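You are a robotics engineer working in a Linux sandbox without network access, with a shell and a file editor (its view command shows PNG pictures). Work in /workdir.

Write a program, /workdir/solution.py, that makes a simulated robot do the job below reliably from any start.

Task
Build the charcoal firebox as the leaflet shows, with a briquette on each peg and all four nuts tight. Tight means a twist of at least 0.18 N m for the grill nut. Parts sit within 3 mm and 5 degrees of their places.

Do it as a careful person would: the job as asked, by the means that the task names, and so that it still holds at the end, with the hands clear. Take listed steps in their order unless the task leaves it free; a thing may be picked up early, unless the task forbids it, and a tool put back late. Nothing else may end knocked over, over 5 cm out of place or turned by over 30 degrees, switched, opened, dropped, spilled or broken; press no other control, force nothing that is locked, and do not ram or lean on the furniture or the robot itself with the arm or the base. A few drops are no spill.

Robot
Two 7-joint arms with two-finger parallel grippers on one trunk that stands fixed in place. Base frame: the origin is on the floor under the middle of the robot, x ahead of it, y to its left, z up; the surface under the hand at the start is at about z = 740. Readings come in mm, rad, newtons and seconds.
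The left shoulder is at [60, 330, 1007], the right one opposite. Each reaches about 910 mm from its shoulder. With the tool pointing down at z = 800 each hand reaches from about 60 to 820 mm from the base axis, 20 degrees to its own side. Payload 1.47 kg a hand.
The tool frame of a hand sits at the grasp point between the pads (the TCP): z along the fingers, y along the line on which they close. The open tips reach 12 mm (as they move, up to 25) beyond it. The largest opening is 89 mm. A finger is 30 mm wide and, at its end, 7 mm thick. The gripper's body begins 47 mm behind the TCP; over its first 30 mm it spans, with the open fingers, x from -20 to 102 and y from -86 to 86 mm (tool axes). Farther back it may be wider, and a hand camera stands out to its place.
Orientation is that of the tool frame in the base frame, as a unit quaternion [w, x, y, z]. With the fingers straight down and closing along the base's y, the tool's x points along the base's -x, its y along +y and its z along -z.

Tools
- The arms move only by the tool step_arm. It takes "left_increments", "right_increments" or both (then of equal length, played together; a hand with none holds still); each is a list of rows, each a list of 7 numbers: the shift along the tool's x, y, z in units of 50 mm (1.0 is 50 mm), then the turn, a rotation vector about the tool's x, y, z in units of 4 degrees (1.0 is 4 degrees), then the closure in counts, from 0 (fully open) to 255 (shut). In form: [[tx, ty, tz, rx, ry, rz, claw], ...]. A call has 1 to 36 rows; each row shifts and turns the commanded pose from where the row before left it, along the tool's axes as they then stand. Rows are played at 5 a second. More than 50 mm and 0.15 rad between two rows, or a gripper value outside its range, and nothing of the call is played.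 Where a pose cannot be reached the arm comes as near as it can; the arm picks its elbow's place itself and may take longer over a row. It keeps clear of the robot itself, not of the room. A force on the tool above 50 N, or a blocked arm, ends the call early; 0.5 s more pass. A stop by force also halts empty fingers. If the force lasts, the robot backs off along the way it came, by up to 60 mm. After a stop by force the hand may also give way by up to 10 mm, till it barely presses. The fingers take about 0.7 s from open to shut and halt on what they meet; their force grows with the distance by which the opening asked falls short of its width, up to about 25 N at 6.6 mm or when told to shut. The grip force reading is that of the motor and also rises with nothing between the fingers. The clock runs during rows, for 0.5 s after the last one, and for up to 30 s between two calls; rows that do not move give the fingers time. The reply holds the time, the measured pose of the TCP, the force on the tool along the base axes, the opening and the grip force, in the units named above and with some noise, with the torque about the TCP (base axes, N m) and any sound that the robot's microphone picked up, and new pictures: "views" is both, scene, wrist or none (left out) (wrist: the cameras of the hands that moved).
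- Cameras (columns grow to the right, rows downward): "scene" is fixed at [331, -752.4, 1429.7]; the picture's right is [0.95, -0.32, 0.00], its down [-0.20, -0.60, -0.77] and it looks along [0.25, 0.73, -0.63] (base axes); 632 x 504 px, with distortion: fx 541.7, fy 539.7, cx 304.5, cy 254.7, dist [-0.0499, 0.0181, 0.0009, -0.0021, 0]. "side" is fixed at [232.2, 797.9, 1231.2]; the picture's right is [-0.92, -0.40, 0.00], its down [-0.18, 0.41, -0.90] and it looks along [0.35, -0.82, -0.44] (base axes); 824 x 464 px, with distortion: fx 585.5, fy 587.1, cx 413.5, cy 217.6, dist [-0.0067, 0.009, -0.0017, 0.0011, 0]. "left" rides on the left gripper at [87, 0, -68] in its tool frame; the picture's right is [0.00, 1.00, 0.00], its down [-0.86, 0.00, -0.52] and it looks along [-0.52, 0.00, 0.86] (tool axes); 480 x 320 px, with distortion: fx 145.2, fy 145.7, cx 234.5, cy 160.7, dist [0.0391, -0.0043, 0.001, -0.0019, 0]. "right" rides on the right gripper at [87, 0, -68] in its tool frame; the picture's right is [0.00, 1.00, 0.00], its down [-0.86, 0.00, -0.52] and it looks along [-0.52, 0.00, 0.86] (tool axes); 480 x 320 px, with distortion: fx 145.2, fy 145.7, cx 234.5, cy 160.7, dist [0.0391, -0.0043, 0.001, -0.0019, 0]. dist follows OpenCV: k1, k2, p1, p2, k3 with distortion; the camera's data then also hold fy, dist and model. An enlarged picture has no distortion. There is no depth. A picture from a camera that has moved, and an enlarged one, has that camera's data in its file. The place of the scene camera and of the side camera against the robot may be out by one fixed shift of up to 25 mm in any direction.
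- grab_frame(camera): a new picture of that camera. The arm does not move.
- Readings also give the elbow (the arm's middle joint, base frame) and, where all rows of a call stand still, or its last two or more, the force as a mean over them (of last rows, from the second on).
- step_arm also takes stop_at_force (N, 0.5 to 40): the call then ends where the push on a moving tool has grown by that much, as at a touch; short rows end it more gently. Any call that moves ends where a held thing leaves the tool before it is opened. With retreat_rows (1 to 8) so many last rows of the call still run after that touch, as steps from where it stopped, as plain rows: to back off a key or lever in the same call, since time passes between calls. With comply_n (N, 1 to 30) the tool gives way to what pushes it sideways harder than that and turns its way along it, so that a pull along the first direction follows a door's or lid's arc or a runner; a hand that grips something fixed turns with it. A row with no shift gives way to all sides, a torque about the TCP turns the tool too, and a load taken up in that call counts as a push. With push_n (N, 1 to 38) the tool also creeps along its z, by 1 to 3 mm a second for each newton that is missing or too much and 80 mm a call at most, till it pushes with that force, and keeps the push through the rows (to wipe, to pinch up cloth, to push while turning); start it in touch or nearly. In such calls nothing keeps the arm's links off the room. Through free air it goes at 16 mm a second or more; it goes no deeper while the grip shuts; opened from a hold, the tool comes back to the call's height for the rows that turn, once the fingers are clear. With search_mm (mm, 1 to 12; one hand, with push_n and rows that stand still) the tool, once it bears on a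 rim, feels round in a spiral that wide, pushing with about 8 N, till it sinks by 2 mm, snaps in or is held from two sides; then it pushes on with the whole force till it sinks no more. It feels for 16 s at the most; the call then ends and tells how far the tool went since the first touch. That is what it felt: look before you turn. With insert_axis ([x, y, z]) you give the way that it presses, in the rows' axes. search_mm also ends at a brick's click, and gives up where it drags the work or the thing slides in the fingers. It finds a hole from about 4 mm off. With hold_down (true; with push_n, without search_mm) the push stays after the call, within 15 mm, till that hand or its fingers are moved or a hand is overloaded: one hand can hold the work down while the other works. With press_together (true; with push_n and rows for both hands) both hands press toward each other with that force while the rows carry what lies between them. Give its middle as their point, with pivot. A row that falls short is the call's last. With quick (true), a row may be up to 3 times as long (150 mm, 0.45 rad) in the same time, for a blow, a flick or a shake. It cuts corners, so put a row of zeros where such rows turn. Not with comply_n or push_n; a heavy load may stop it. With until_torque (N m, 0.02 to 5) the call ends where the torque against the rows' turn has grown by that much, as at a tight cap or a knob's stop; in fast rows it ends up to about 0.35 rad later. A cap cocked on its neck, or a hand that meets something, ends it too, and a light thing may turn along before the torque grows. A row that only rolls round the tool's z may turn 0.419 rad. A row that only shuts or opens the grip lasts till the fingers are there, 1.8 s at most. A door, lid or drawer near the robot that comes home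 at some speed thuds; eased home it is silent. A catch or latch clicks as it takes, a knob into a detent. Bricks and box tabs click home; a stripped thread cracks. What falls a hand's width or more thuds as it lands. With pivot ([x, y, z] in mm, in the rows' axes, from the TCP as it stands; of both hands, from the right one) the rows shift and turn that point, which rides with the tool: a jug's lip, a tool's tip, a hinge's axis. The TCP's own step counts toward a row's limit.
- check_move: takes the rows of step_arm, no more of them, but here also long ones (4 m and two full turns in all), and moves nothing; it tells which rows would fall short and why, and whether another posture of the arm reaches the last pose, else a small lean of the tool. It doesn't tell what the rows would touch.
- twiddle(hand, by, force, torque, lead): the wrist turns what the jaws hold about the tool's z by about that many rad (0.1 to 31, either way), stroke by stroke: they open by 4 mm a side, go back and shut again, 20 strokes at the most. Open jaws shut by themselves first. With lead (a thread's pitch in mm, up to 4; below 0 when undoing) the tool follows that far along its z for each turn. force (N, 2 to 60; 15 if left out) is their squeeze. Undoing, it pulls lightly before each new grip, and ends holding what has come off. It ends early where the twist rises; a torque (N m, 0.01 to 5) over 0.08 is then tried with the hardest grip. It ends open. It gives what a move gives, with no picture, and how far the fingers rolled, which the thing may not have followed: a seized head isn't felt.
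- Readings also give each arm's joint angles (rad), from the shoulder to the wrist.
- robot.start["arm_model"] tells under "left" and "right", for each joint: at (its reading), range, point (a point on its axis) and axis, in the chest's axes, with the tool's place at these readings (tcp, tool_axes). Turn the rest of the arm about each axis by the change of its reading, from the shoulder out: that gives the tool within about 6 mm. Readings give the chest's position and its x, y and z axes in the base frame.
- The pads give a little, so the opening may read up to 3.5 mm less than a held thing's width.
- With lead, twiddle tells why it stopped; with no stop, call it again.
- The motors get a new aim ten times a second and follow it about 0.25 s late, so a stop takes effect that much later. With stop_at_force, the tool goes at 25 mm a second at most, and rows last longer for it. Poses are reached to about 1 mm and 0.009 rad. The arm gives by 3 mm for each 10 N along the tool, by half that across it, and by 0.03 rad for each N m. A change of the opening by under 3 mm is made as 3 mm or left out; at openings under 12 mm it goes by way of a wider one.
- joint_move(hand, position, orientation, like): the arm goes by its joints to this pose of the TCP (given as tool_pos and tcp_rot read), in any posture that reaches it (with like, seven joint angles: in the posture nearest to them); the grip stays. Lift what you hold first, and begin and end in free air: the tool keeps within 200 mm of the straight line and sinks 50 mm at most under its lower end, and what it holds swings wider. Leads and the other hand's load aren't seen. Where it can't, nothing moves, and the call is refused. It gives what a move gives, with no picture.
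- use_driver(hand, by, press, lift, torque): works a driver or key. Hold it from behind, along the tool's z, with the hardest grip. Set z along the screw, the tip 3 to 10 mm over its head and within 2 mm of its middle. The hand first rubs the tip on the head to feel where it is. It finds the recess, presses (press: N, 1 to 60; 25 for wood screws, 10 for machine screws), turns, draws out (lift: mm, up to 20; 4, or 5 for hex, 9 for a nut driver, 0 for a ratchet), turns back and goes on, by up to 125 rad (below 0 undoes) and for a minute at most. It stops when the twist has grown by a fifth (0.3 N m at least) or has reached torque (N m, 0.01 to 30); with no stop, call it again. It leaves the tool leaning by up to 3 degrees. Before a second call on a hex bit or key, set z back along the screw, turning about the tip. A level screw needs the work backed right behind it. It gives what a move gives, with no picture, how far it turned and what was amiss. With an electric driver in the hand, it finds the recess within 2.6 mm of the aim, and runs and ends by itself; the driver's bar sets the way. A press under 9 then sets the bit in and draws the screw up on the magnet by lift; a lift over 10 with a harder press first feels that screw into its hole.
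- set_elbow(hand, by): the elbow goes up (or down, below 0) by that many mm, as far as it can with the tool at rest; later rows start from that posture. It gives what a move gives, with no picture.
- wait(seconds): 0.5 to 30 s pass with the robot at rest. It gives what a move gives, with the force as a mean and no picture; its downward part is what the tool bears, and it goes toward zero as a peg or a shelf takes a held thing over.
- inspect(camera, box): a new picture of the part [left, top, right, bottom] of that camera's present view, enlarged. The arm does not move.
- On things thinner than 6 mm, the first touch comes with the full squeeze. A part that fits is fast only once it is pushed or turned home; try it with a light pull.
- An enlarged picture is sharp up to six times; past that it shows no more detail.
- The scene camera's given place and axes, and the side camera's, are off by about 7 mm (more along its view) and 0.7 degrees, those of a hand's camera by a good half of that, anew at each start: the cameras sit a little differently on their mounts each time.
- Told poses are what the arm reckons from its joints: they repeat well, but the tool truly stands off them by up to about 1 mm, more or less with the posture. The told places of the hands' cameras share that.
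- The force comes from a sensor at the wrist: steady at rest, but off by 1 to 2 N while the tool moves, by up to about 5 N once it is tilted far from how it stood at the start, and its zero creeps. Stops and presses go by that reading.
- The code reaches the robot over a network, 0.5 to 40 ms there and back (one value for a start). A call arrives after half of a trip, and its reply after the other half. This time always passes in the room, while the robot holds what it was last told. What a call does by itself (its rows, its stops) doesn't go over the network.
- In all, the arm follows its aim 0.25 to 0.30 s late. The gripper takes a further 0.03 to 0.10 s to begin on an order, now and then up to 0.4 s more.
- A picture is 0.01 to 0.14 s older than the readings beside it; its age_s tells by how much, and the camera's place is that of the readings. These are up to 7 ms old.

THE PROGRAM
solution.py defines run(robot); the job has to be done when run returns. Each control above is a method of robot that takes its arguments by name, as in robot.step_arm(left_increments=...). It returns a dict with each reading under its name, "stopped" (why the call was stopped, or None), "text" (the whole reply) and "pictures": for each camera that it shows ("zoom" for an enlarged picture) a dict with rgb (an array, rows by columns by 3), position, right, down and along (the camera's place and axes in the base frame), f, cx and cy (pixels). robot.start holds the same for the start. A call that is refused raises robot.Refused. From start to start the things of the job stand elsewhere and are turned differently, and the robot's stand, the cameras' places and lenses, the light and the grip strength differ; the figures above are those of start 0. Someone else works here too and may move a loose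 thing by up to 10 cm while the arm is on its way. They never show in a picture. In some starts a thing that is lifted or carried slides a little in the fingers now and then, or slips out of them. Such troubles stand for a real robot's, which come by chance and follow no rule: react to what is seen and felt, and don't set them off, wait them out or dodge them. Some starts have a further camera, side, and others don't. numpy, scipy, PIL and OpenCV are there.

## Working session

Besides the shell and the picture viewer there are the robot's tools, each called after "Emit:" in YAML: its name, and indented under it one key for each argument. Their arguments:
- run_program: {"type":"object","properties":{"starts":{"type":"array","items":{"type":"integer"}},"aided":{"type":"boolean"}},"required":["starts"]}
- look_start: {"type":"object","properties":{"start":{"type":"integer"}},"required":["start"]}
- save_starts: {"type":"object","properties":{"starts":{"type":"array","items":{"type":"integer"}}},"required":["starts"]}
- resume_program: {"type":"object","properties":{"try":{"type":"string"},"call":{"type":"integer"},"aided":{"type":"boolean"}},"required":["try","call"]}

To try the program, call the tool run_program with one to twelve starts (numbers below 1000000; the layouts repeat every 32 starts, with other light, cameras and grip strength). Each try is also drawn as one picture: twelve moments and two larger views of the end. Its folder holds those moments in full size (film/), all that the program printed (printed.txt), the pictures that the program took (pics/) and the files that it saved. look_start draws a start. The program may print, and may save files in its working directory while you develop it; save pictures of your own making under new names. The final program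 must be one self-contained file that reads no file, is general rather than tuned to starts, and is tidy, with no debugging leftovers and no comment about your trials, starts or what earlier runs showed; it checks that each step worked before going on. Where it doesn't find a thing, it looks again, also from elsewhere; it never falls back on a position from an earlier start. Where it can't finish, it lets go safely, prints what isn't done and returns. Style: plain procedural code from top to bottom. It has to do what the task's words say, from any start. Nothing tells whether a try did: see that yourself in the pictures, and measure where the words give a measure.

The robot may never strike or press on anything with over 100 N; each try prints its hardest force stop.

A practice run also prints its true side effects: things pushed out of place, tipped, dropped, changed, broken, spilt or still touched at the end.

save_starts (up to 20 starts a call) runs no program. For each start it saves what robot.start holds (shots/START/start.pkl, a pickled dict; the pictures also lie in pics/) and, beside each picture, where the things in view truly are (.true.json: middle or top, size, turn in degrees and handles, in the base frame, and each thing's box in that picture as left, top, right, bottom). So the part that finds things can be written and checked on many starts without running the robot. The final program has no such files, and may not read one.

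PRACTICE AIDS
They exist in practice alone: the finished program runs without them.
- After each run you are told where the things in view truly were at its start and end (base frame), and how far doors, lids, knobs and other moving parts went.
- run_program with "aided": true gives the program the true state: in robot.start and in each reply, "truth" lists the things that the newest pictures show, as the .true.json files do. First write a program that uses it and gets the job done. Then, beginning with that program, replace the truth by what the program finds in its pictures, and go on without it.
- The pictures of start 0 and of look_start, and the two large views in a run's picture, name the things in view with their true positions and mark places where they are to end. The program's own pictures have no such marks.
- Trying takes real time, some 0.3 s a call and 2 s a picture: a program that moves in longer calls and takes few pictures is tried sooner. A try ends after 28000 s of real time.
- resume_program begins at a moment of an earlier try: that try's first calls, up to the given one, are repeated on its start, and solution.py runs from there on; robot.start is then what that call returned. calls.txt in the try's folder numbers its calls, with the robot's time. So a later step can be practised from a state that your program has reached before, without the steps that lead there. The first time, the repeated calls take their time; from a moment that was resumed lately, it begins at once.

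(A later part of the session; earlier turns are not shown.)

View /workdir/pics/a.png

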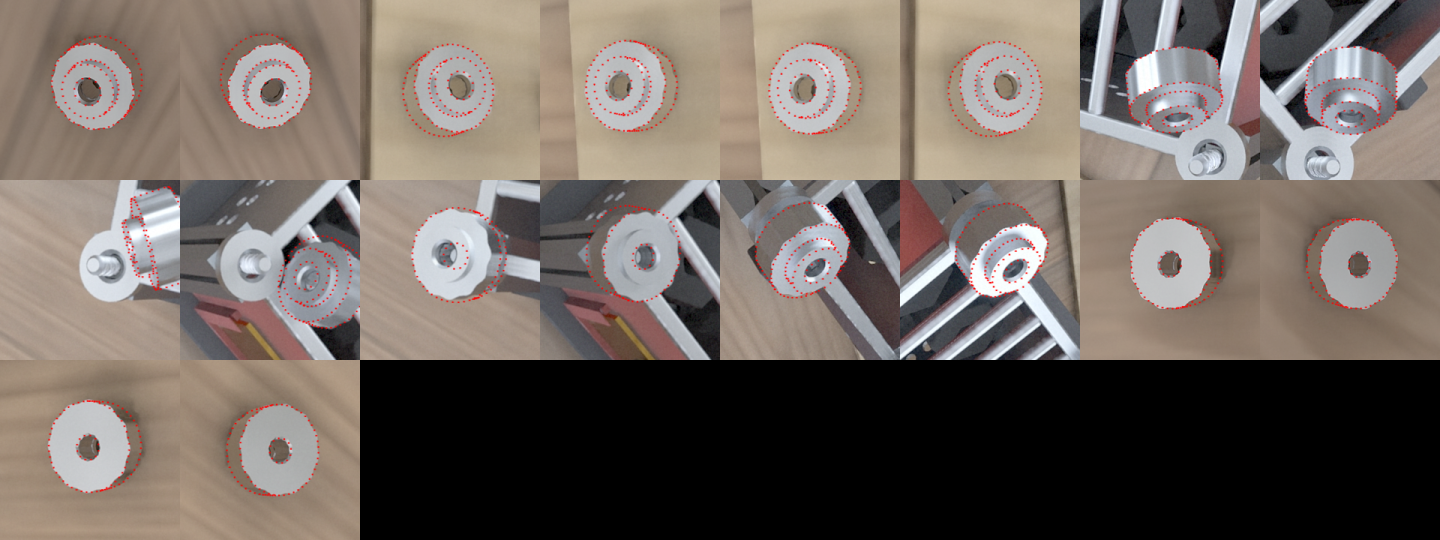

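```bash
cd /workdir && ls && wc -l src/*.py
```

```text
dev
pics
runs
shots
solution.py
src
src_030
src_035
src_042
src_045
src_046
src_046pre
src_mid
start0
    14 src/00_head.py
    79 src/10_geometry.py
   121 src/20_shapes.py
   168 src/30_parts.py
   168 src/40_arms.py
   137 src/45_paths.py
   304 src/50_vision.py
   320 src/55_finding.py
   267 src/60_grips.py
   256 src/70_handling.py
   290 src/80_building.py
   266 src/85_survey.py
  2390 total
```

```bash
cd /workdir && cat src/00_head.py src/10_geometry.py src/20_shapes.py src/30_parts.py
```

```text
"""Builds the charcoal firebox in the leaflet's order. Lengths are in mm, angles in degrees.

Every part is found by fitting a model of its edges to pictures of the hand cameras, is measured
again in the fingers just before it goes in, and is looked at once more after it is let go.
"""
import contextlib
import itertools
import math

import cv2
import numpy as np
from scipy.linalg import block_diag
from scipy.spatial.transform import Rotation

# ---------------------------------------------------------------- geometry

UP = np.array([0.0, 0.0, 1.0])


def vec(*v):
    return np.array(v, float)


def unit(v):
    return v / np.linalg.norm(v, axis=-1, keepdims=True)


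def turn(vector):
    return Rotation.from_rotvec(vector).as_matrix()


def rotvec(R):
    return Rotation.from_matrix(R).as_rotvec()


def rot_x(deg):
    return turn(vec(math.radians(deg), 0, 0))


def rot_y(deg):
    return turn(vec(0, math.radians(deg), 0))


def rot_z(deg):
    return turn(vec(0, 0, math.radians(deg)))


def frame(p=(0, 0, 0), R=None):
    """A pose as a 4 x 4 matrix."""
    T = np.eye(4)
    T[:3, 3] = p
    if R is not None:
        T[:3, :3] = R
    return T


def inverse(T):
    return frame(-T[:3, :3].T @ T[:3, 3], T[:3, :3].T)


def apply(T, points):
    return np.asarray(points, float) @ T[:3, :3].T + T[:3, 3]


def shifted(T, by):
    return frame(T[:3, 3] + by, T[:3, :3])


def heading(v):
    return math.degrees(math.atan2(v[1], v[0]))


def wrap(deg, period=360.0):
    return (deg + period / 2) % period - period / 2


def angle_between(a, b):
    return math.degrees(math.atan2(np.linalg.norm(np.cross(a, b)), a @ b))


def swing(a, b):
    """The shortest rotation vector that takes direction a to direction b."""
    axis = np.cross(a, b)
    size = np.linalg.norm(axis)
    return axis / size * math.atan2(size, a @ b) if size > 1e-9 else np.zeros(3)


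def gap(A, B):
    """The distance (mm) and the angle (degrees) between two poses."""
    return (np.linalg.norm(A[:3, 3] - B[:3, 3]),
            math.degrees(np.linalg.norm(rotvec(A[:3, :3].T @ B[:3, :3]))))


# ---------------------------------------------------------------- shapes
# A shape is a list of edges (ends, the normals of the two faces that meet there, and whether it
# shows only as an outline) and a list of convex solids (planes and corners) that hide edges.

def rect(x0, x1, y0, y1):
    return vec([x0, y0], [x1, y0], [x1, y1], [x0, y1])


def square(half, x=0.0, y=0.0):
    return rect(x - half, x + half, y - half, y + half)


def polygon(radius, sides=16, x=0.0, y=0.0, phase=0.0):
    a = np.radians(phase + np.arange(sides) * 360 / sides)
    return np.c_[x + radius * np.cos(a), y + radius * np.sin(a)]


def loop(outline, z, normal=UP):
    """A closed line on a flat face, such as the mouth of a hole."""
    points = np.c_[outline, np.full(len(outline), z)]
    return [(a, b, normal, normal, False) for a, b in zip(points, np.roll(points, -1, 0))], []


def stroke(a, b, normal):
    """A straight line on a flat face."""
    return [(vec(*a), vec(*b), vec(*normal), vec(*normal), False)], []


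def prism(outline, z0, z1, edges="tsb", solid=True):
    """An upright convex prism; edges names those to look for: top, sides, bottom."""
    n = len(outline)
    low, high = np.c_[outline, np.full(n, z0)], np.c_[outline, np.full(n, z1)]
    out = unit(np.cross(np.roll(low, -1, 0) - low, UP))
    lines = []
    for i in range(n):
        if "t" in edges:
            lines.append((high[i], high[(i + 1) % n], UP, out[i], False))
        if "b" in edges:
            lines.append((low[i], low[(i + 1) % n], -UP, out[i], False))
        if "s" in edges:
            lines.append((low[i], high[i], out[i - 1], out[i], n > 8))
    planes = np.r_[np.c_[out, -np.sum(out * low, 1)], [[0, 0, 1, -z1], [0, 0, -1, z0]]]
    return lines, [(planes, np.r_[low, high])] if solid else []


def placed(shape, T):
    R = T[:3, :3]
    lines = [(apply(T, a), apply(T, b), R @ m, R @ n, smooth) for a, b, m, n, smooth in shape[0]]
    return lines, placed_solids(shape[1], T)


def placed_solids(solids, T):
    back = inverse(T)
    return [(planes @ back, apply(T, vertices)) for planes, vertices in solids]


def plate(outline, y0, y1, edges="tsb"):
    """A prism whose outline lies in the x-z plane."""
    return placed(prism(outline, -y1, -y0, edges), frame(R=rot_x(90)))


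def joined(*shapes):
    return [e for s in shapes for e in s[0]], [b for s in shapes for b in s[1]]


def fourfold(*shapes):
    return joined(*[placed(joined(*shapes), frame(R=rot_z(a))) for a in (0, 90, 180, 270)])


def twofold(*shapes):
    return joined(*shapes, placed(joined(*shapes), frame(R=rot_z(180))))


def edge_points(lines, spacing):
    """One row for each point along the edges: place, direction, both normals, outline only."""
    rows = []
    for a, b, m, n, smooth in lines:
        count = max(1, round(np.linalg.norm(b - a) / spacing))
        rows += [np.r_[a + (b - a) * (i + 0.5) / count, unit(b - a), m, n, smooth] for i in range(count)]
    return np.array(rows).reshape(-1, 13)


def stacked(solids):
    """All planes of the solids in one array, and where those of each solid begin."""
    return (np.concatenate([planes for planes, _ in solids]),
            np.cumsum([0] + [len(planes) for planes, _ in solids[:-1]]))


def corners_of(solids):
    return np.concatenate([vertices for _, vertices in solids])


def cloud_of(solids, spacing):
    """Points along all edges of the solids."""
    points = []
    for _, vertices in solids:
        low, high = np.split(vertices, 2)
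        for a, b in zip(np.r_[low, high, low], np.r_[np.roll(low, 1, 0), np.roll(high, 1, 0), high]):
            points.append(np.linspace(a, b, math.ceil(np.linalg.norm(b - a) / spacing), endpoint=False))
    return np.concatenate(points)


def distances(points, solids):
    """How far each point lies outside the nearest solid (below 0: inside)."""
    planes, starts = stacked(solids)
    return np.maximum.reduceat(points @ planes[:, :3].T + planes[:, 3], starts, 1).min(1)


def hidden(points, eye, solids):
    """Which points lie behind one of the solids, seen from the eye."""
    if not solids or not len(points):
        return np.zeros(len(points), bool)
    planes, starts = stacked(solids)
    start = points @ planes[:, :3].T + planes[:, 3] + 0.15
    slope = planes[:, :3] @ eye + planes[:, 3] + 0.15 - start
    cross = -start / np.where(np.abs(slope) < 1e-9, 1e-9, slope)
    enter = np.maximum.reduceat(np.where(slope < -1e-9, cross, 0), starts, 1).clip(0)
    leave = np.minimum.reduceat(np.where(slope < -1e-9, 1, cross), starts, 1).clip(None, 1)
    return (enter < leave).any(1)


# ---------------------------------------------------------------- the parts
# Each part's own frame has z up as it is built in, its origin under its middle, its front to -y.

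TABLE = 740.0
HALF_TURN = [frame(R=rot_z(a)) for a in (0, 180)]
QUARTER_TURNS = [frame(R=rot_z(a)) for a in (0, 90, 180, 270)]
SIXTH_TURNS = [frame(R=rot_z(a)) @ over for over in (frame(), frame((0, 0, 40), rot_y(180)))
               for a in range(0, 360, 60)]
ANY_TURN = [frame(R=rot_z(a)) for a in range(0, 360, 15)]


def kind(*shapes, colour=None, alike=(frame(),), spacing=2.0):
    lines, solids = joined(*shapes)
    vertices = corners_of(solids)
    middle = (vertices.min(0) + vertices.max(0)) / 2
    return {"edges": edge_points(lines, spacing), "solids": solids, "corners": vertices, "middle": middle,
            "cloud": cloud_of(solids, 2 * spacing), "shape": (lines, solids),
            "radius": np.linalg.norm(vertices - middle, axis=1).max(), "colour": colour, "alike": alike}


def chamfered(half, height, cut):
    return vec([cut - half, 0], [half - cut, 0], [half, cut], [half, height], [-half, height], [-half, cut])


def round_bar(y):
    return placed(prism(polygon(2.6, 12), -57, 57, "s"), frame((0, y, 2.5), rot_y(90)))


def vents(radius, sides, columns, rows):
    rims = [polygon(radius, sides, x, z) for x in columns for z in rows]
    return placed(joined(*[loop(rim, face, face * UP) for rim in rims for face in (1, -1)]), frame(R=rot_x(90)))


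def rail(side):
    return joined(prism(rect(*sorted((27.8 * side, 36 * side)), -6, -4), 2, 48, "ts"),
                  prism(rect(*sorted((32.7 * side, 36 * side)), -4, -1), 2, 48, "t"))


def pegs(half, edges):
    """The two pairs of pegs that keep a plate upright."""
    return twofold(*[prism(rect(x - 3.5, x + 3.5, 1.45, 8.95), 0, 16, edges) for x in (-half, half)])


SHEET = plate(chamfered(55.5, 88, 1.5), -1, 1)
POST_SLOTS = [frame((105, y, 10)) for y in (-55, 7, 69, 131)]
PANEL_SLOTS = [frame((-45, y, 8)) for y in (-10, 38, 86, 134)]
SLOTS = {"post": ("rack", POST_SLOTS), "front panel": ("rack", PANEL_SLOTS[:1]),
         "side panel": ("rack", PANEL_SLOTS[1:]), "slide": ("slide's stand", HALF_TURN)}
SLOT_PLAY = {"post": 2.0, "side panel": 2.0, "front panel": 3.2, "slide": 3.4}   # how far each may lean there
KINDS = {
    "hearth": kind(prism(square(75), 17.5, 26), prism(square(75), 0, 17.5, ""),
                   loop(square(49.6), 26), loop(square(49.6), 30), loop(square(47.3), 30),
                   fourfold(prism(rect(47.3, 49.6, -49.6, 49.6), 26, 30, ""), loop(square(7, 60, 60), 26)),
                   colour="dark", alike=QUARTER_TURNS, spacing=3.0),
    "ash pan": kind(prism(square(45), 0, 16, solid=False), loop(square(43), 16), loop(square(43), 2),
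                    prism(square(45), 0, 2, ""), fourfold(prism(rect(43, 45, -45, 45), 0, 16, "")),
                    colour="light", alike=QUARTER_TURNS, spacing=3.0),
    "grate": kind(prism(square(45), 7, 11), loop(polygon(4.8, 12), 11),
                  fourfold(prism(polygon(4, 10, 25, 25), 11, 37, "s"), prism(square(3, 39, 39), 0, 7, ""),
                           loop(polygon(3.8, 10, 16, 0), 11), loop(polygon(3.8, 10, 30, 0), 11)),
                  colour="dark", alike=QUARTER_TURNS, spacing=2.5),
    "briquette": kind(prism(polygon(19, 6, phase=90), 0, 40), loop(polygon(5.7, 6, phase=90), 40),
                      loop(polygon(5.7, 6, phase=90), 0, -UP), colour="dark", alike=SIXTH_TURNS),
    "post": kind(prism(square(9), 14, 104, "sb"), prism(square(6), 2, 14, "sb"), prism(square(4.6), 0, 2, "b"),
                 prism(polygon(3, 10), 104, 120, "s"), loop(polygon(2, 8), 120),
                 fourfold(loop(rect(3.35, 9, 3.35, 9), 104), stroke((9, 1.5, 14), (9, 1.5, 100), (1, 0, 0)),
                          stroke((9, -1.5, 14), (9, -1.5, 100), (1, 0, 0))),
                 colour="steel", alike=QUARTER_TURNS, spacing=2.5),
    "side panel": kind(SHEET, vents(3.0, 8, range(-36, 37, 12), (24, 36)),
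                       colour="light", alike=HALF_TURN, spacing=2.5),
    "front panel": kind(SHEET, rail(-1), rail(1), prism(rect(-36, 36, -6, -1), 2, 6),
                        vents(4.2, 12, (-18, -6, 6, 18), (18, 30)), colour="red", spacing=2.5),
    "slide": kind(plate(chamfered(32, 50, 2), -1, 1), prism(rect(-7, 7, -17, -1), 36, 50), colour="yellow"),
    "grill": kind(fourfold(prism(polygon(11.2, 16, 60, 60), 0, 4.4, "tb"), loop(polygon(5, 12, 60, 60), 4.4),
                           prism(rect(57.1, 62.9, -49, 49), 0, 4.4, "tb")),
                  *[round_bar(y) for y in (-38, -19, 0, 19, 38)], colour="light", alike=HALF_TURN, spacing=4.0),
    "nut": kind(prism(polygon(12.8, 24), 4, 14), prism(polygon(8.1, 12), 0, 4, "sb"), loop(polygon(3.6, 12), 14),
                loop(polygon(4.2, 12), 0, -UP), loop(polygon(8.4, 12), 4, -UP),
                colour="steel", alike=ANY_TURN, spacing=1.7),
    "rack": kind(prism(rect(-135, 135, -150, 150), 0, 8, "t"),
                 *[placed(prism(square(14), -2, 14, "t"), slot) for slot in POST_SLOTS],
                 *[placed(pegs(51, "t"), slot) for slot in PANEL_SLOTS], spacing=4.0),
    "slide's stand": kind(pegs(27.5, "tsb"), spacing=1.8),
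    "board": kind(prism(rect(-145, 145, -150, 150), 0, 8, "t"),
                  *[prism(rect(x - 5, x + 5, -20, 140), 8, 20, "t") for x in (-88, -22)], spacing=4.0),
}

# Turns after which a part shows nearly, but not quite, as it did.
REVERSALS = {"post": [frame((0, 0, 118), rot_y(180))], "side panel": [frame((0, 0, 88), rot_y(180))],
             "front panel": [frame((0, 0, 88), rot_y(180)), frame((0, 0, 88), rot_x(180)), frame(R=rot_z(180))]}
NUT_OVER = frame((0, 0, 18), rot_y(180))   # turns a nut over and leaves its rim where it is
MOVABLE = ("ash pan", "grate", "briquette", "slide", "nut")   # the parts that may lie anywhere
THREAD = 6.0   # how far a nut that is set on its stud has to be screwed down
CORNERS = [(60, 60), (-60, 60), (60, -60), (-60, -60)]
STEPS = ([("ash pan", frame((0, 0, 26))), ("grate", frame((0, 0, 35)))]
         + [("briquette", frame((x * 25 / 60, y * 25 / 60, 46))) for x, y in CORNERS]
         + [("post", frame((x, y, 12))) for x, y in CORNERS]
         + [("side panel", frame(R=rot_z(a)) @ frame((0, -60, 26))) for a in (180, 90, 270)]
         + [("front panel", frame((0, -60, 26))), ("slide", frame((0, -62.5, 32))), ("grill", frame((0, 0, 116)))]
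         + [("nut", frame((x, y, 120.4 + THREAD))) for x, y in CORNERS])

THINGS = []    # all that is known to stand on the table


def thing(name, pose):
    return {"name": name, "pose": pose, **KINDS[name]}


def centre(part):
    return apply(part["pose"], part["middle"])


def corners(part):
    return apply(part["pose"], part["corners"])


def named(name):
    return [part for part in THINGS if part["name"] == name]


def hearth():
    return named("hearth")[0]


def built():
    return [part for part in THINGS if "place" in part]


def loose(*names):
    return [part for part in THINGS if part["name"] in names and "place" not in part]


def forget(part):
    THINGS[:] = without(THINGS, part)


def solids_of(parts):
    return [solid for part in parts for solid in placed_solids(part["solids"], part["pose"])]


def without(parts, *left_out):
    return [part for part in parts if not any(part is other for other in left_out)]


def nearest_alike(part, pose):
    """Of the poses in which the part looks as it does at this pose, the one nearest to its own."""
    return min((pose @ S for S in part["alike"]), key=lambda T: gap(T, part["pose"])[1])


def misfit(part, pose):
    """How far (mm, degrees) the part is from sitting at this pose."""
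    middle = frame(part["middle"])
    return gap(part["pose"] @ middle, nearest_alike(part, pose) @ middle)


def firebox(left_out=()):
    """The hearth and what is built on it, as one thing."""
    parts = without(built(), *left_out)
    shapes = [hearth()["shape"]] + [placed(part["shape"], part["sits"]) for part in parts]
    return {"name": "firebox", "pose": hearth()["pose"], "members": [hearth()] + parts, **kind(*shapes, spacing=3.0)}


def follow_hearth():
    """What is built goes where the hearth goes."""
    for part in built():
        part["pose"] = hearth()["pose"] @ part["sits"]
```

```bash
cd /workdir && cat src/40_arms.py src/45_paths.py
```

```text
# ---------------------------------------------------------------- arms

HANDS = ("left", "right")
OTHER = {"left": "right", "right": "left"}
DOWN = np.diag([-1.0, 1.0, -1.0])
WRIST_BACK, WRIST_OFFSET, ARM_LENGTH = 247.0, 76.0, 648.8
FULL_OPENING, EMPTY = 88.8, 0.9
OUT_OF_REACH = "out of reach"

PALM = joined(plate(vec([-39, -160], [39, -160], [25, -47], [-25, -47]), -52, 52, ""),
              prism(rect(-58, -30, -16, 16), -121, -81, ""), prism(polygon(50, 8), -300, -160, ""),
              plate(vec([30, -126], [42, -126], [113, -86], [100, -64], [72, -77]), -16, 16, ""))

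LINK = {}      # the robot and its shoulders
READING = {}   # the newest readings
CLAW = {}      # the closure last asked of each hand
HELD = {}      # the part in each hand; its "grip" is its pose in the tool's frame


class Trouble(Exception):
    """A step did not go as it should."""


class Lost(Trouble):
    """A part is not where it was taken to be; raised with what happened and with the part."""


def command(name, **arguments):
    try:
        reply = getattr(LINK["robot"], name)(**arguments)
    except LINK["robot"].Refused as refusal:
        raise Trouble(f"a call was refused: {refusal}") from None
    READING.update({key: value for key, value in reply.items() if key != "pictures"})
    for hand, part in HELD.items():
        part["pose"] = tool(hand) @ part["grip"]
    return reply


def tool(hand):
    w, x, y, z = READING[hand + "_tcp_rot"]
    return frame(READING[hand + "_tool_pos"], Rotation.from_quat([x, y, z, w]).as_matrix())


def opening(hand):
    return READING[hand + "_gripper_width"]


def joints(hand):
    return READING[hand + "_joint angles"]


def check_load(hand):
    if hand in HELD and opening(hand) < max(HELD[hand]["width"] - 7, EMPTY):
        command("wait", seconds=1.0)
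        name = HELD[hand]["name"]
        if opening(hand) < EMPTY:
            raise Lost(f"the {name} slipped out of the fingers", HELD.pop(hand))
        HELD[hand]["width"] = opening(hand)
        raise Trouble(f"the {name} has turned in the fingers")


def downward(yaw):
    """The tool pointing down; at yaw 0 its camera is on the robot's side."""
    return rot_z(yaw) @ DOWN


def tip_reach(width):
    """How far the fingertips stand beyond the TCP at this opening."""
    return math.sqrt(55 ** 2 - (width / 2 - 9) ** 2) - 30


def gripper(width):
    """The hand at this opening as solids in the tool's frame, the four of the fingers first."""
    half, tip = width / 2, tip_reach(width)
    knuckle = 50 + 0.8 * half
    pad = plate(vec([-16, tip - 38], [16, tip - 38], [16, tip - 2], [14, tip], [-14, tip], [-16, tip - 2]),
                half, half + 7, "")
    link = vec([half, tip - 38], [0.6 * half, -55], [0.6 * half, -82], [knuckle, -82],
               [knuckle, tip - 56 - 0.4 * half], [half + 16, tip - 39])
    return joined(twofold(pad, prism(rect(-9, 9, half + 1, half + 13), tip - 45, tip - 10, "")),
                  twofold(placed(plate(link, -15, 15, ""), frame(R=rot_z(90)))), PALM)[1]


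def screen(width):
    """What of the hand may hide things in a picture, with a little to spare."""
    return [(planes - (0, 0, 0, 0.6), vertices) for planes, vertices in gripper(width)[:-1]]


def wrist(hand, T):
    return T[:3, 3] - WRIST_BACK * T[:3, 2] - LINK[hand]


def spare_reach(hand, T):
    """How much farther the arm could stretch at this pose."""
    w = wrist(hand, T)
    along = w @ T[:3, 2]
    return ARM_LENGTH - math.hypot(along, math.sqrt(max(w @ w - along ** 2, 0)) - WRIST_OFFSET)


def within_reach(hand, T, spare=4.0):
    """The pose, drawn toward the shoulder as far as the arm needs."""
    for _ in range(4):
        short = spare - spare_reach(hand, T)
        if short > 0:
            T = shifted(T, -short * unit(wrist(hand, T) * [1, 1, 0]))
    return T


def lean_and_roll(hand, T):
    """The tool's lean from the vertical, and the last joint's angle counted from its stop."""
    lean = swing(-UP, T[:3, 2])
    yaw = heading((turn(-lean) @ T[:3, :3] @ DOWN)[:, 0])
    return lean, (yaw - heading(wrist(hand, T))) % 360


def can_reach(hand, T, spare=6.0):
    return spare_reach(hand, T) >= spare and 25 < lean_and_roll(hand, T)[1] < 335


def line(hand, A, B, step=45.0):
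    """Poses along a straight line, turning the way that keeps the last joint off its stop."""
    (lean_a, roll_a), (lean_b, roll_b) = lean_and_roll(hand, A), lean_and_roll(hand, B)
    if gap(tool(hand), A)[1] < 5:
        joint = 180 + math.degrees(joints(hand)[6]) * (1 if hand == "left" else -1)
        roll_a = joint + wrap(roll_a - joint)
    yaw_a, yaw_b = roll_a + heading(wrist(hand, A)), roll_b + heading(wrist(hand, B))
    if gap(A, B)[1] < 15:
        yaw_b = yaw_a + wrap(yaw_b - yaw_a)
    angle = math.hypot(yaw_b - yaw_a, math.degrees(np.linalg.norm(lean_b - lean_a)))
    count = max(1, math.ceil(gap(A, B)[0] / step), math.ceil(angle / 7.8))
    return [within_reach(hand, frame(A[:3, 3] + s * (B[:3, 3] - A[:3, 3]),
                                     turn(lean_a + s * (lean_b - lean_a))
                                     @ downward(yaw_a + s * (yaw_b - yaw_a))), 2.0)
            for s in np.arange(1, count + 1) / count]


def rows_along(start, poses, claw):
    rows = []
    for T in poses:
        distance, angle = gap(start, T)
        parts = max(1, math.ceil(distance / 49), math.ceil(angle / 8.5))
        shift, twist = (T[:3, 3] - start[:3, 3]) / parts, rotvec(start[:3, :3].T @ T[:3, :3]) / parts
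        for k in range(parts):
            R = start[:3, :3] @ turn(k * twist)
            rows.append([*map(float, R.T @ shift / 50), *map(float, np.degrees(twist) / 4), claw])
        start = T
    return rows


def still(hand, count=1):
    return [[0.0] * 6 + [CLAW[hand]] for _ in range(count)]


def play(paths, **options):
    """Takes one hand or both through lists of poses; returns why that was stopped, or None."""
    rows = {hand: rows_along(tool(hand), poses, CLAW[hand]) for hand, poses in paths.items()}
    length = max(len(r) for r in rows.values())
    rows = {hand: r + still(hand, length - len(r)) for hand, r in rows.items()}
    for first in range(0, length, 36):
        reply = command("step_arm", **{h + "_increments": r[first:first + 36] for h, r in rows.items()},
                        **options)
        for hand in HANDS:
            check_load(hand)
        if reply["stopped"] or OUT_OF_REACH in reply["text"]:
            return reply["stopped"] or OUT_OF_REACH
    return None


# ---------------------------------------------------------------- free paths

AMPLE = 30.0
ELBOW_UP = [0.0, -0.7, 0.0, 2.5, 0.0, 1.35, 0.0]        # the joints of a parked arm, roughly
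WRIST_STRAIGHT = [0.0, -0.7, 0.0, 2.5, 0.0, 0.3, 0.0]   # those of an arm that points ahead


def surroundings(parts):
    """The parts, made ready for clearance()."""
    return [(centre(part), part["radius"], apply(part["pose"], part["cloud"]), solids_of([part])) for part in parts]


def clearance(T, moving, around):
    """The least gap between the solids that ride with pose T and the table or the things around."""
    vertices, back = apply(T, corners_of(moving)), inverse(T)
    low, high = vertices.min(0) - AMPLE, vertices.max(0) + AMPLE
    least = min(AMPLE, vertices[:, 2].min() - TABLE)
    for middle, radius, cloud, solids in around:
        if np.linalg.norm(middle - middle.clip(low, high)) < radius:
            near = apply(back, cloud[((cloud > low) & (cloud < high)).all(1)])
            least = min(least, distances(vertices, solids).min(), distances(near, moving).min(initial=AMPLE))
    return least


def hand_as_thing(T, width, spare=0.0):
    solids = [(planes - (0, 0, 0, spare), vertices) for planes, vertices in gripper(width)]
    return {"name": "hand", "pose": T, **kind(([], solids), spacing=8.0)}


def obstacles(hand):
    """All that this hand has to keep clear of on its way, the other arm last."""
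    other = OTHER[hand]
    begin = LINK[other] + wrist(other, tool(other))
    along = READING[other + "_elbow"] - begin
    forearm = {"name": "hand", "pose": frame(begin, turn(swing(UP, along))),
               **kind(prism(polygon(80, 8), -60, np.linalg.norm(along), ""), spacing=12.0)}
    return without(THINGS, HELD.get(hand)) + [hand_as_thing(tool(other), opening(other), 15.0), forearm]


def riding(hand):
    """The hand and what it holds, as solids in the tool's frame."""
    load = placed_solids(HELD[hand]["solids"], HELD[hand]["grip"]) if hand in HELD else []
    return gripper(opening(hand)) + load


def route(hand, goal):
    """Poses from here to the goal that touch nothing, straight or over the top; None if there are none."""
    start, moving, around = tool(hand), riding(hand), surroundings(obstacles(hand))
    if clearance(goal, moving, around[-2:]) < min(20.0, clearance(goal, moving, [])):
        return None
    scant = min(15.0, clearance(start, moving, around) - 1, clearance(goal, moving, around) - 1)
    for room, height in itertools.product((AMPLE - 1, 15.0, scant), (0, 830, 870, 910, 950, 990, 1030, 1080)):
        up, over = [within_reach(hand, shifted(T, UP * max(0, height - T[2, 3]))) for T in (start, goal)]
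        legs = [(A, B, least) for A, B, least in ((start, up, scant), (up, over, room), (over, goal, scant))
                if max(gap(A, B)) > 0.01]
        if all(clearance(T, moving, around) >= least for A, B, least in legs for T in [A] + line(hand, A, B, 20.0)):
            return [T for A, B, _ in legs for T in line(hand, A, B)] + [goal]
    return None


def parking(hand):
    return frame((310, 510 if hand == "left" else -510, 1010), downward(180))


def by_joints(hand, T, like):
    with contextlib.suppress(Trouble):
        command("joint_move", hand=hand, position=T[:3, 3].tolist(), like=like,
                orientation=np.roll(Rotation.from_matrix(T[:3, :3]).as_quat(), 1).tolist())
    say("reposture", hand, joints(hand))


def mend_posture(hand, afresh):
    """Keeps the elbow up and the wrist bent downward, where no joint is near its end."""
    if abs(joints(hand)[2]) > 0.7 and joints(hand)[5] > 0.4:
        command("set_elbow", hand=hand, by=300.0)
        say("elbow", hand, joints(hand))
    if afresh or abs(joints(hand)[2]) > 1.3 or abs(joints(hand)[4]) > 1.7:
        play({hand: route(hand, parking(hand)) or [tool(hand)]})
        if tool(hand)[2, 3] > parking(hand)[2, 3] - 50:
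            by_joints(hand, parking(hand), ELBOW_UP)
            if joints(hand)[5] < 0:
                by_joints(hand, frame(LINK[hand] + (454, 0, 196), rot_y(-60) @ downward(180)), WRIST_STRAIGHT)
                by_joints(hand, parking(hand), ELBOW_UP)


def travel(goals, exactly=True):
    """Takes one hand or both to their goals through free air."""
    for afresh in (False, True):
        for hand in goals:
            mend_posture(hand, afresh)
        paths = {hand: route(hand, goal) for hand, goal in goals.items()}
        for aside in sorted(HANDS, key=lambda hand: paths.get(hand, ()) is None):
            if None in paths.values():
                play({aside: route(aside, parking(aside)) or [tool(aside)]})
                paths = {hand: route(hand, goal) for hand, goal in goals.items()}
        if None in paths.values():
            raise Trouble("a hand has no free way")
        stopped = play(paths)
        if stopped != OUT_OF_REACH:
            break
    if stopped not in (None, OUT_OF_REACH):
        raise Trouble(f"a hand was stopped on its way ({stopped})")
    for hand, goal in goals.items():
        if max(gap(tool(hand), goal)) > 3:
            say("off goal", hand, fmt(goal @ frame(R=DOWN)), fmt(tool(hand) @ frame(R=DOWN)), joints(hand))
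        if exactly and max(gap(tool(hand), goal)) > 8:
            raise Trouble(f"the {hand} hand fell short of its goal")


def direction(azimuth, slant):
    return rot_z(azimuth) @ rot_y(slant) @ UP


def viewpoint(hand, target, wanted, distance, facing=None, avoid=(), seen_through=()):
    """A free pose from which the hand's camera sees the target from near the wanted direction, or None."""
    sight = rot_y(-16) @ UP
    facing = tool(hand) if facing is None else facing
    moving, around = riding(hand), surroundings(obstacles(hand) + list(avoid))
    blockers = solids_of([part for part in without(THINGS, *seen_through)
                          if np.linalg.norm(centre(part) - target) > part["radius"]])
    blockers += placed_solids(gripper(opening(OTHER[hand])), tool(OTHER[hand]))
    ways = [wanted] + [direction(a, s) for s in (15, 30, 45, 58) for a in range(0, 360, 20)]
    choices = []
    for way, yaw, farther in itertools.product(ways, range(0, 360, 30), (1, 1.3)):
        R = turn(swing(downward(yaw) @ sight, -way)) @ downward(yaw)
        T = frame(target + way * distance * farther - R @ CAMERA[:3, 3], R)
        lean = angle_between(R[:, 2], -UP)
        if lean < 50:
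            choices.append((angle_between(way, wanted) + 0.15 * gap(T, facing)[1] + 0.2 * lean + 30 * farther, T))
    for _, T in sorted(choices, key=lambda choice: choice[0]):
        if can_reach(hand, T, 15) and np.hypot(*wrist(hand, T)[:2]) > 200 \
                and not hidden(target[None], apply(T, CAMERA[:3, 3]), blockers)[0] \
                and clearance(T, moving, around) >= 25 and route(hand, T):
            return T
    return None
```

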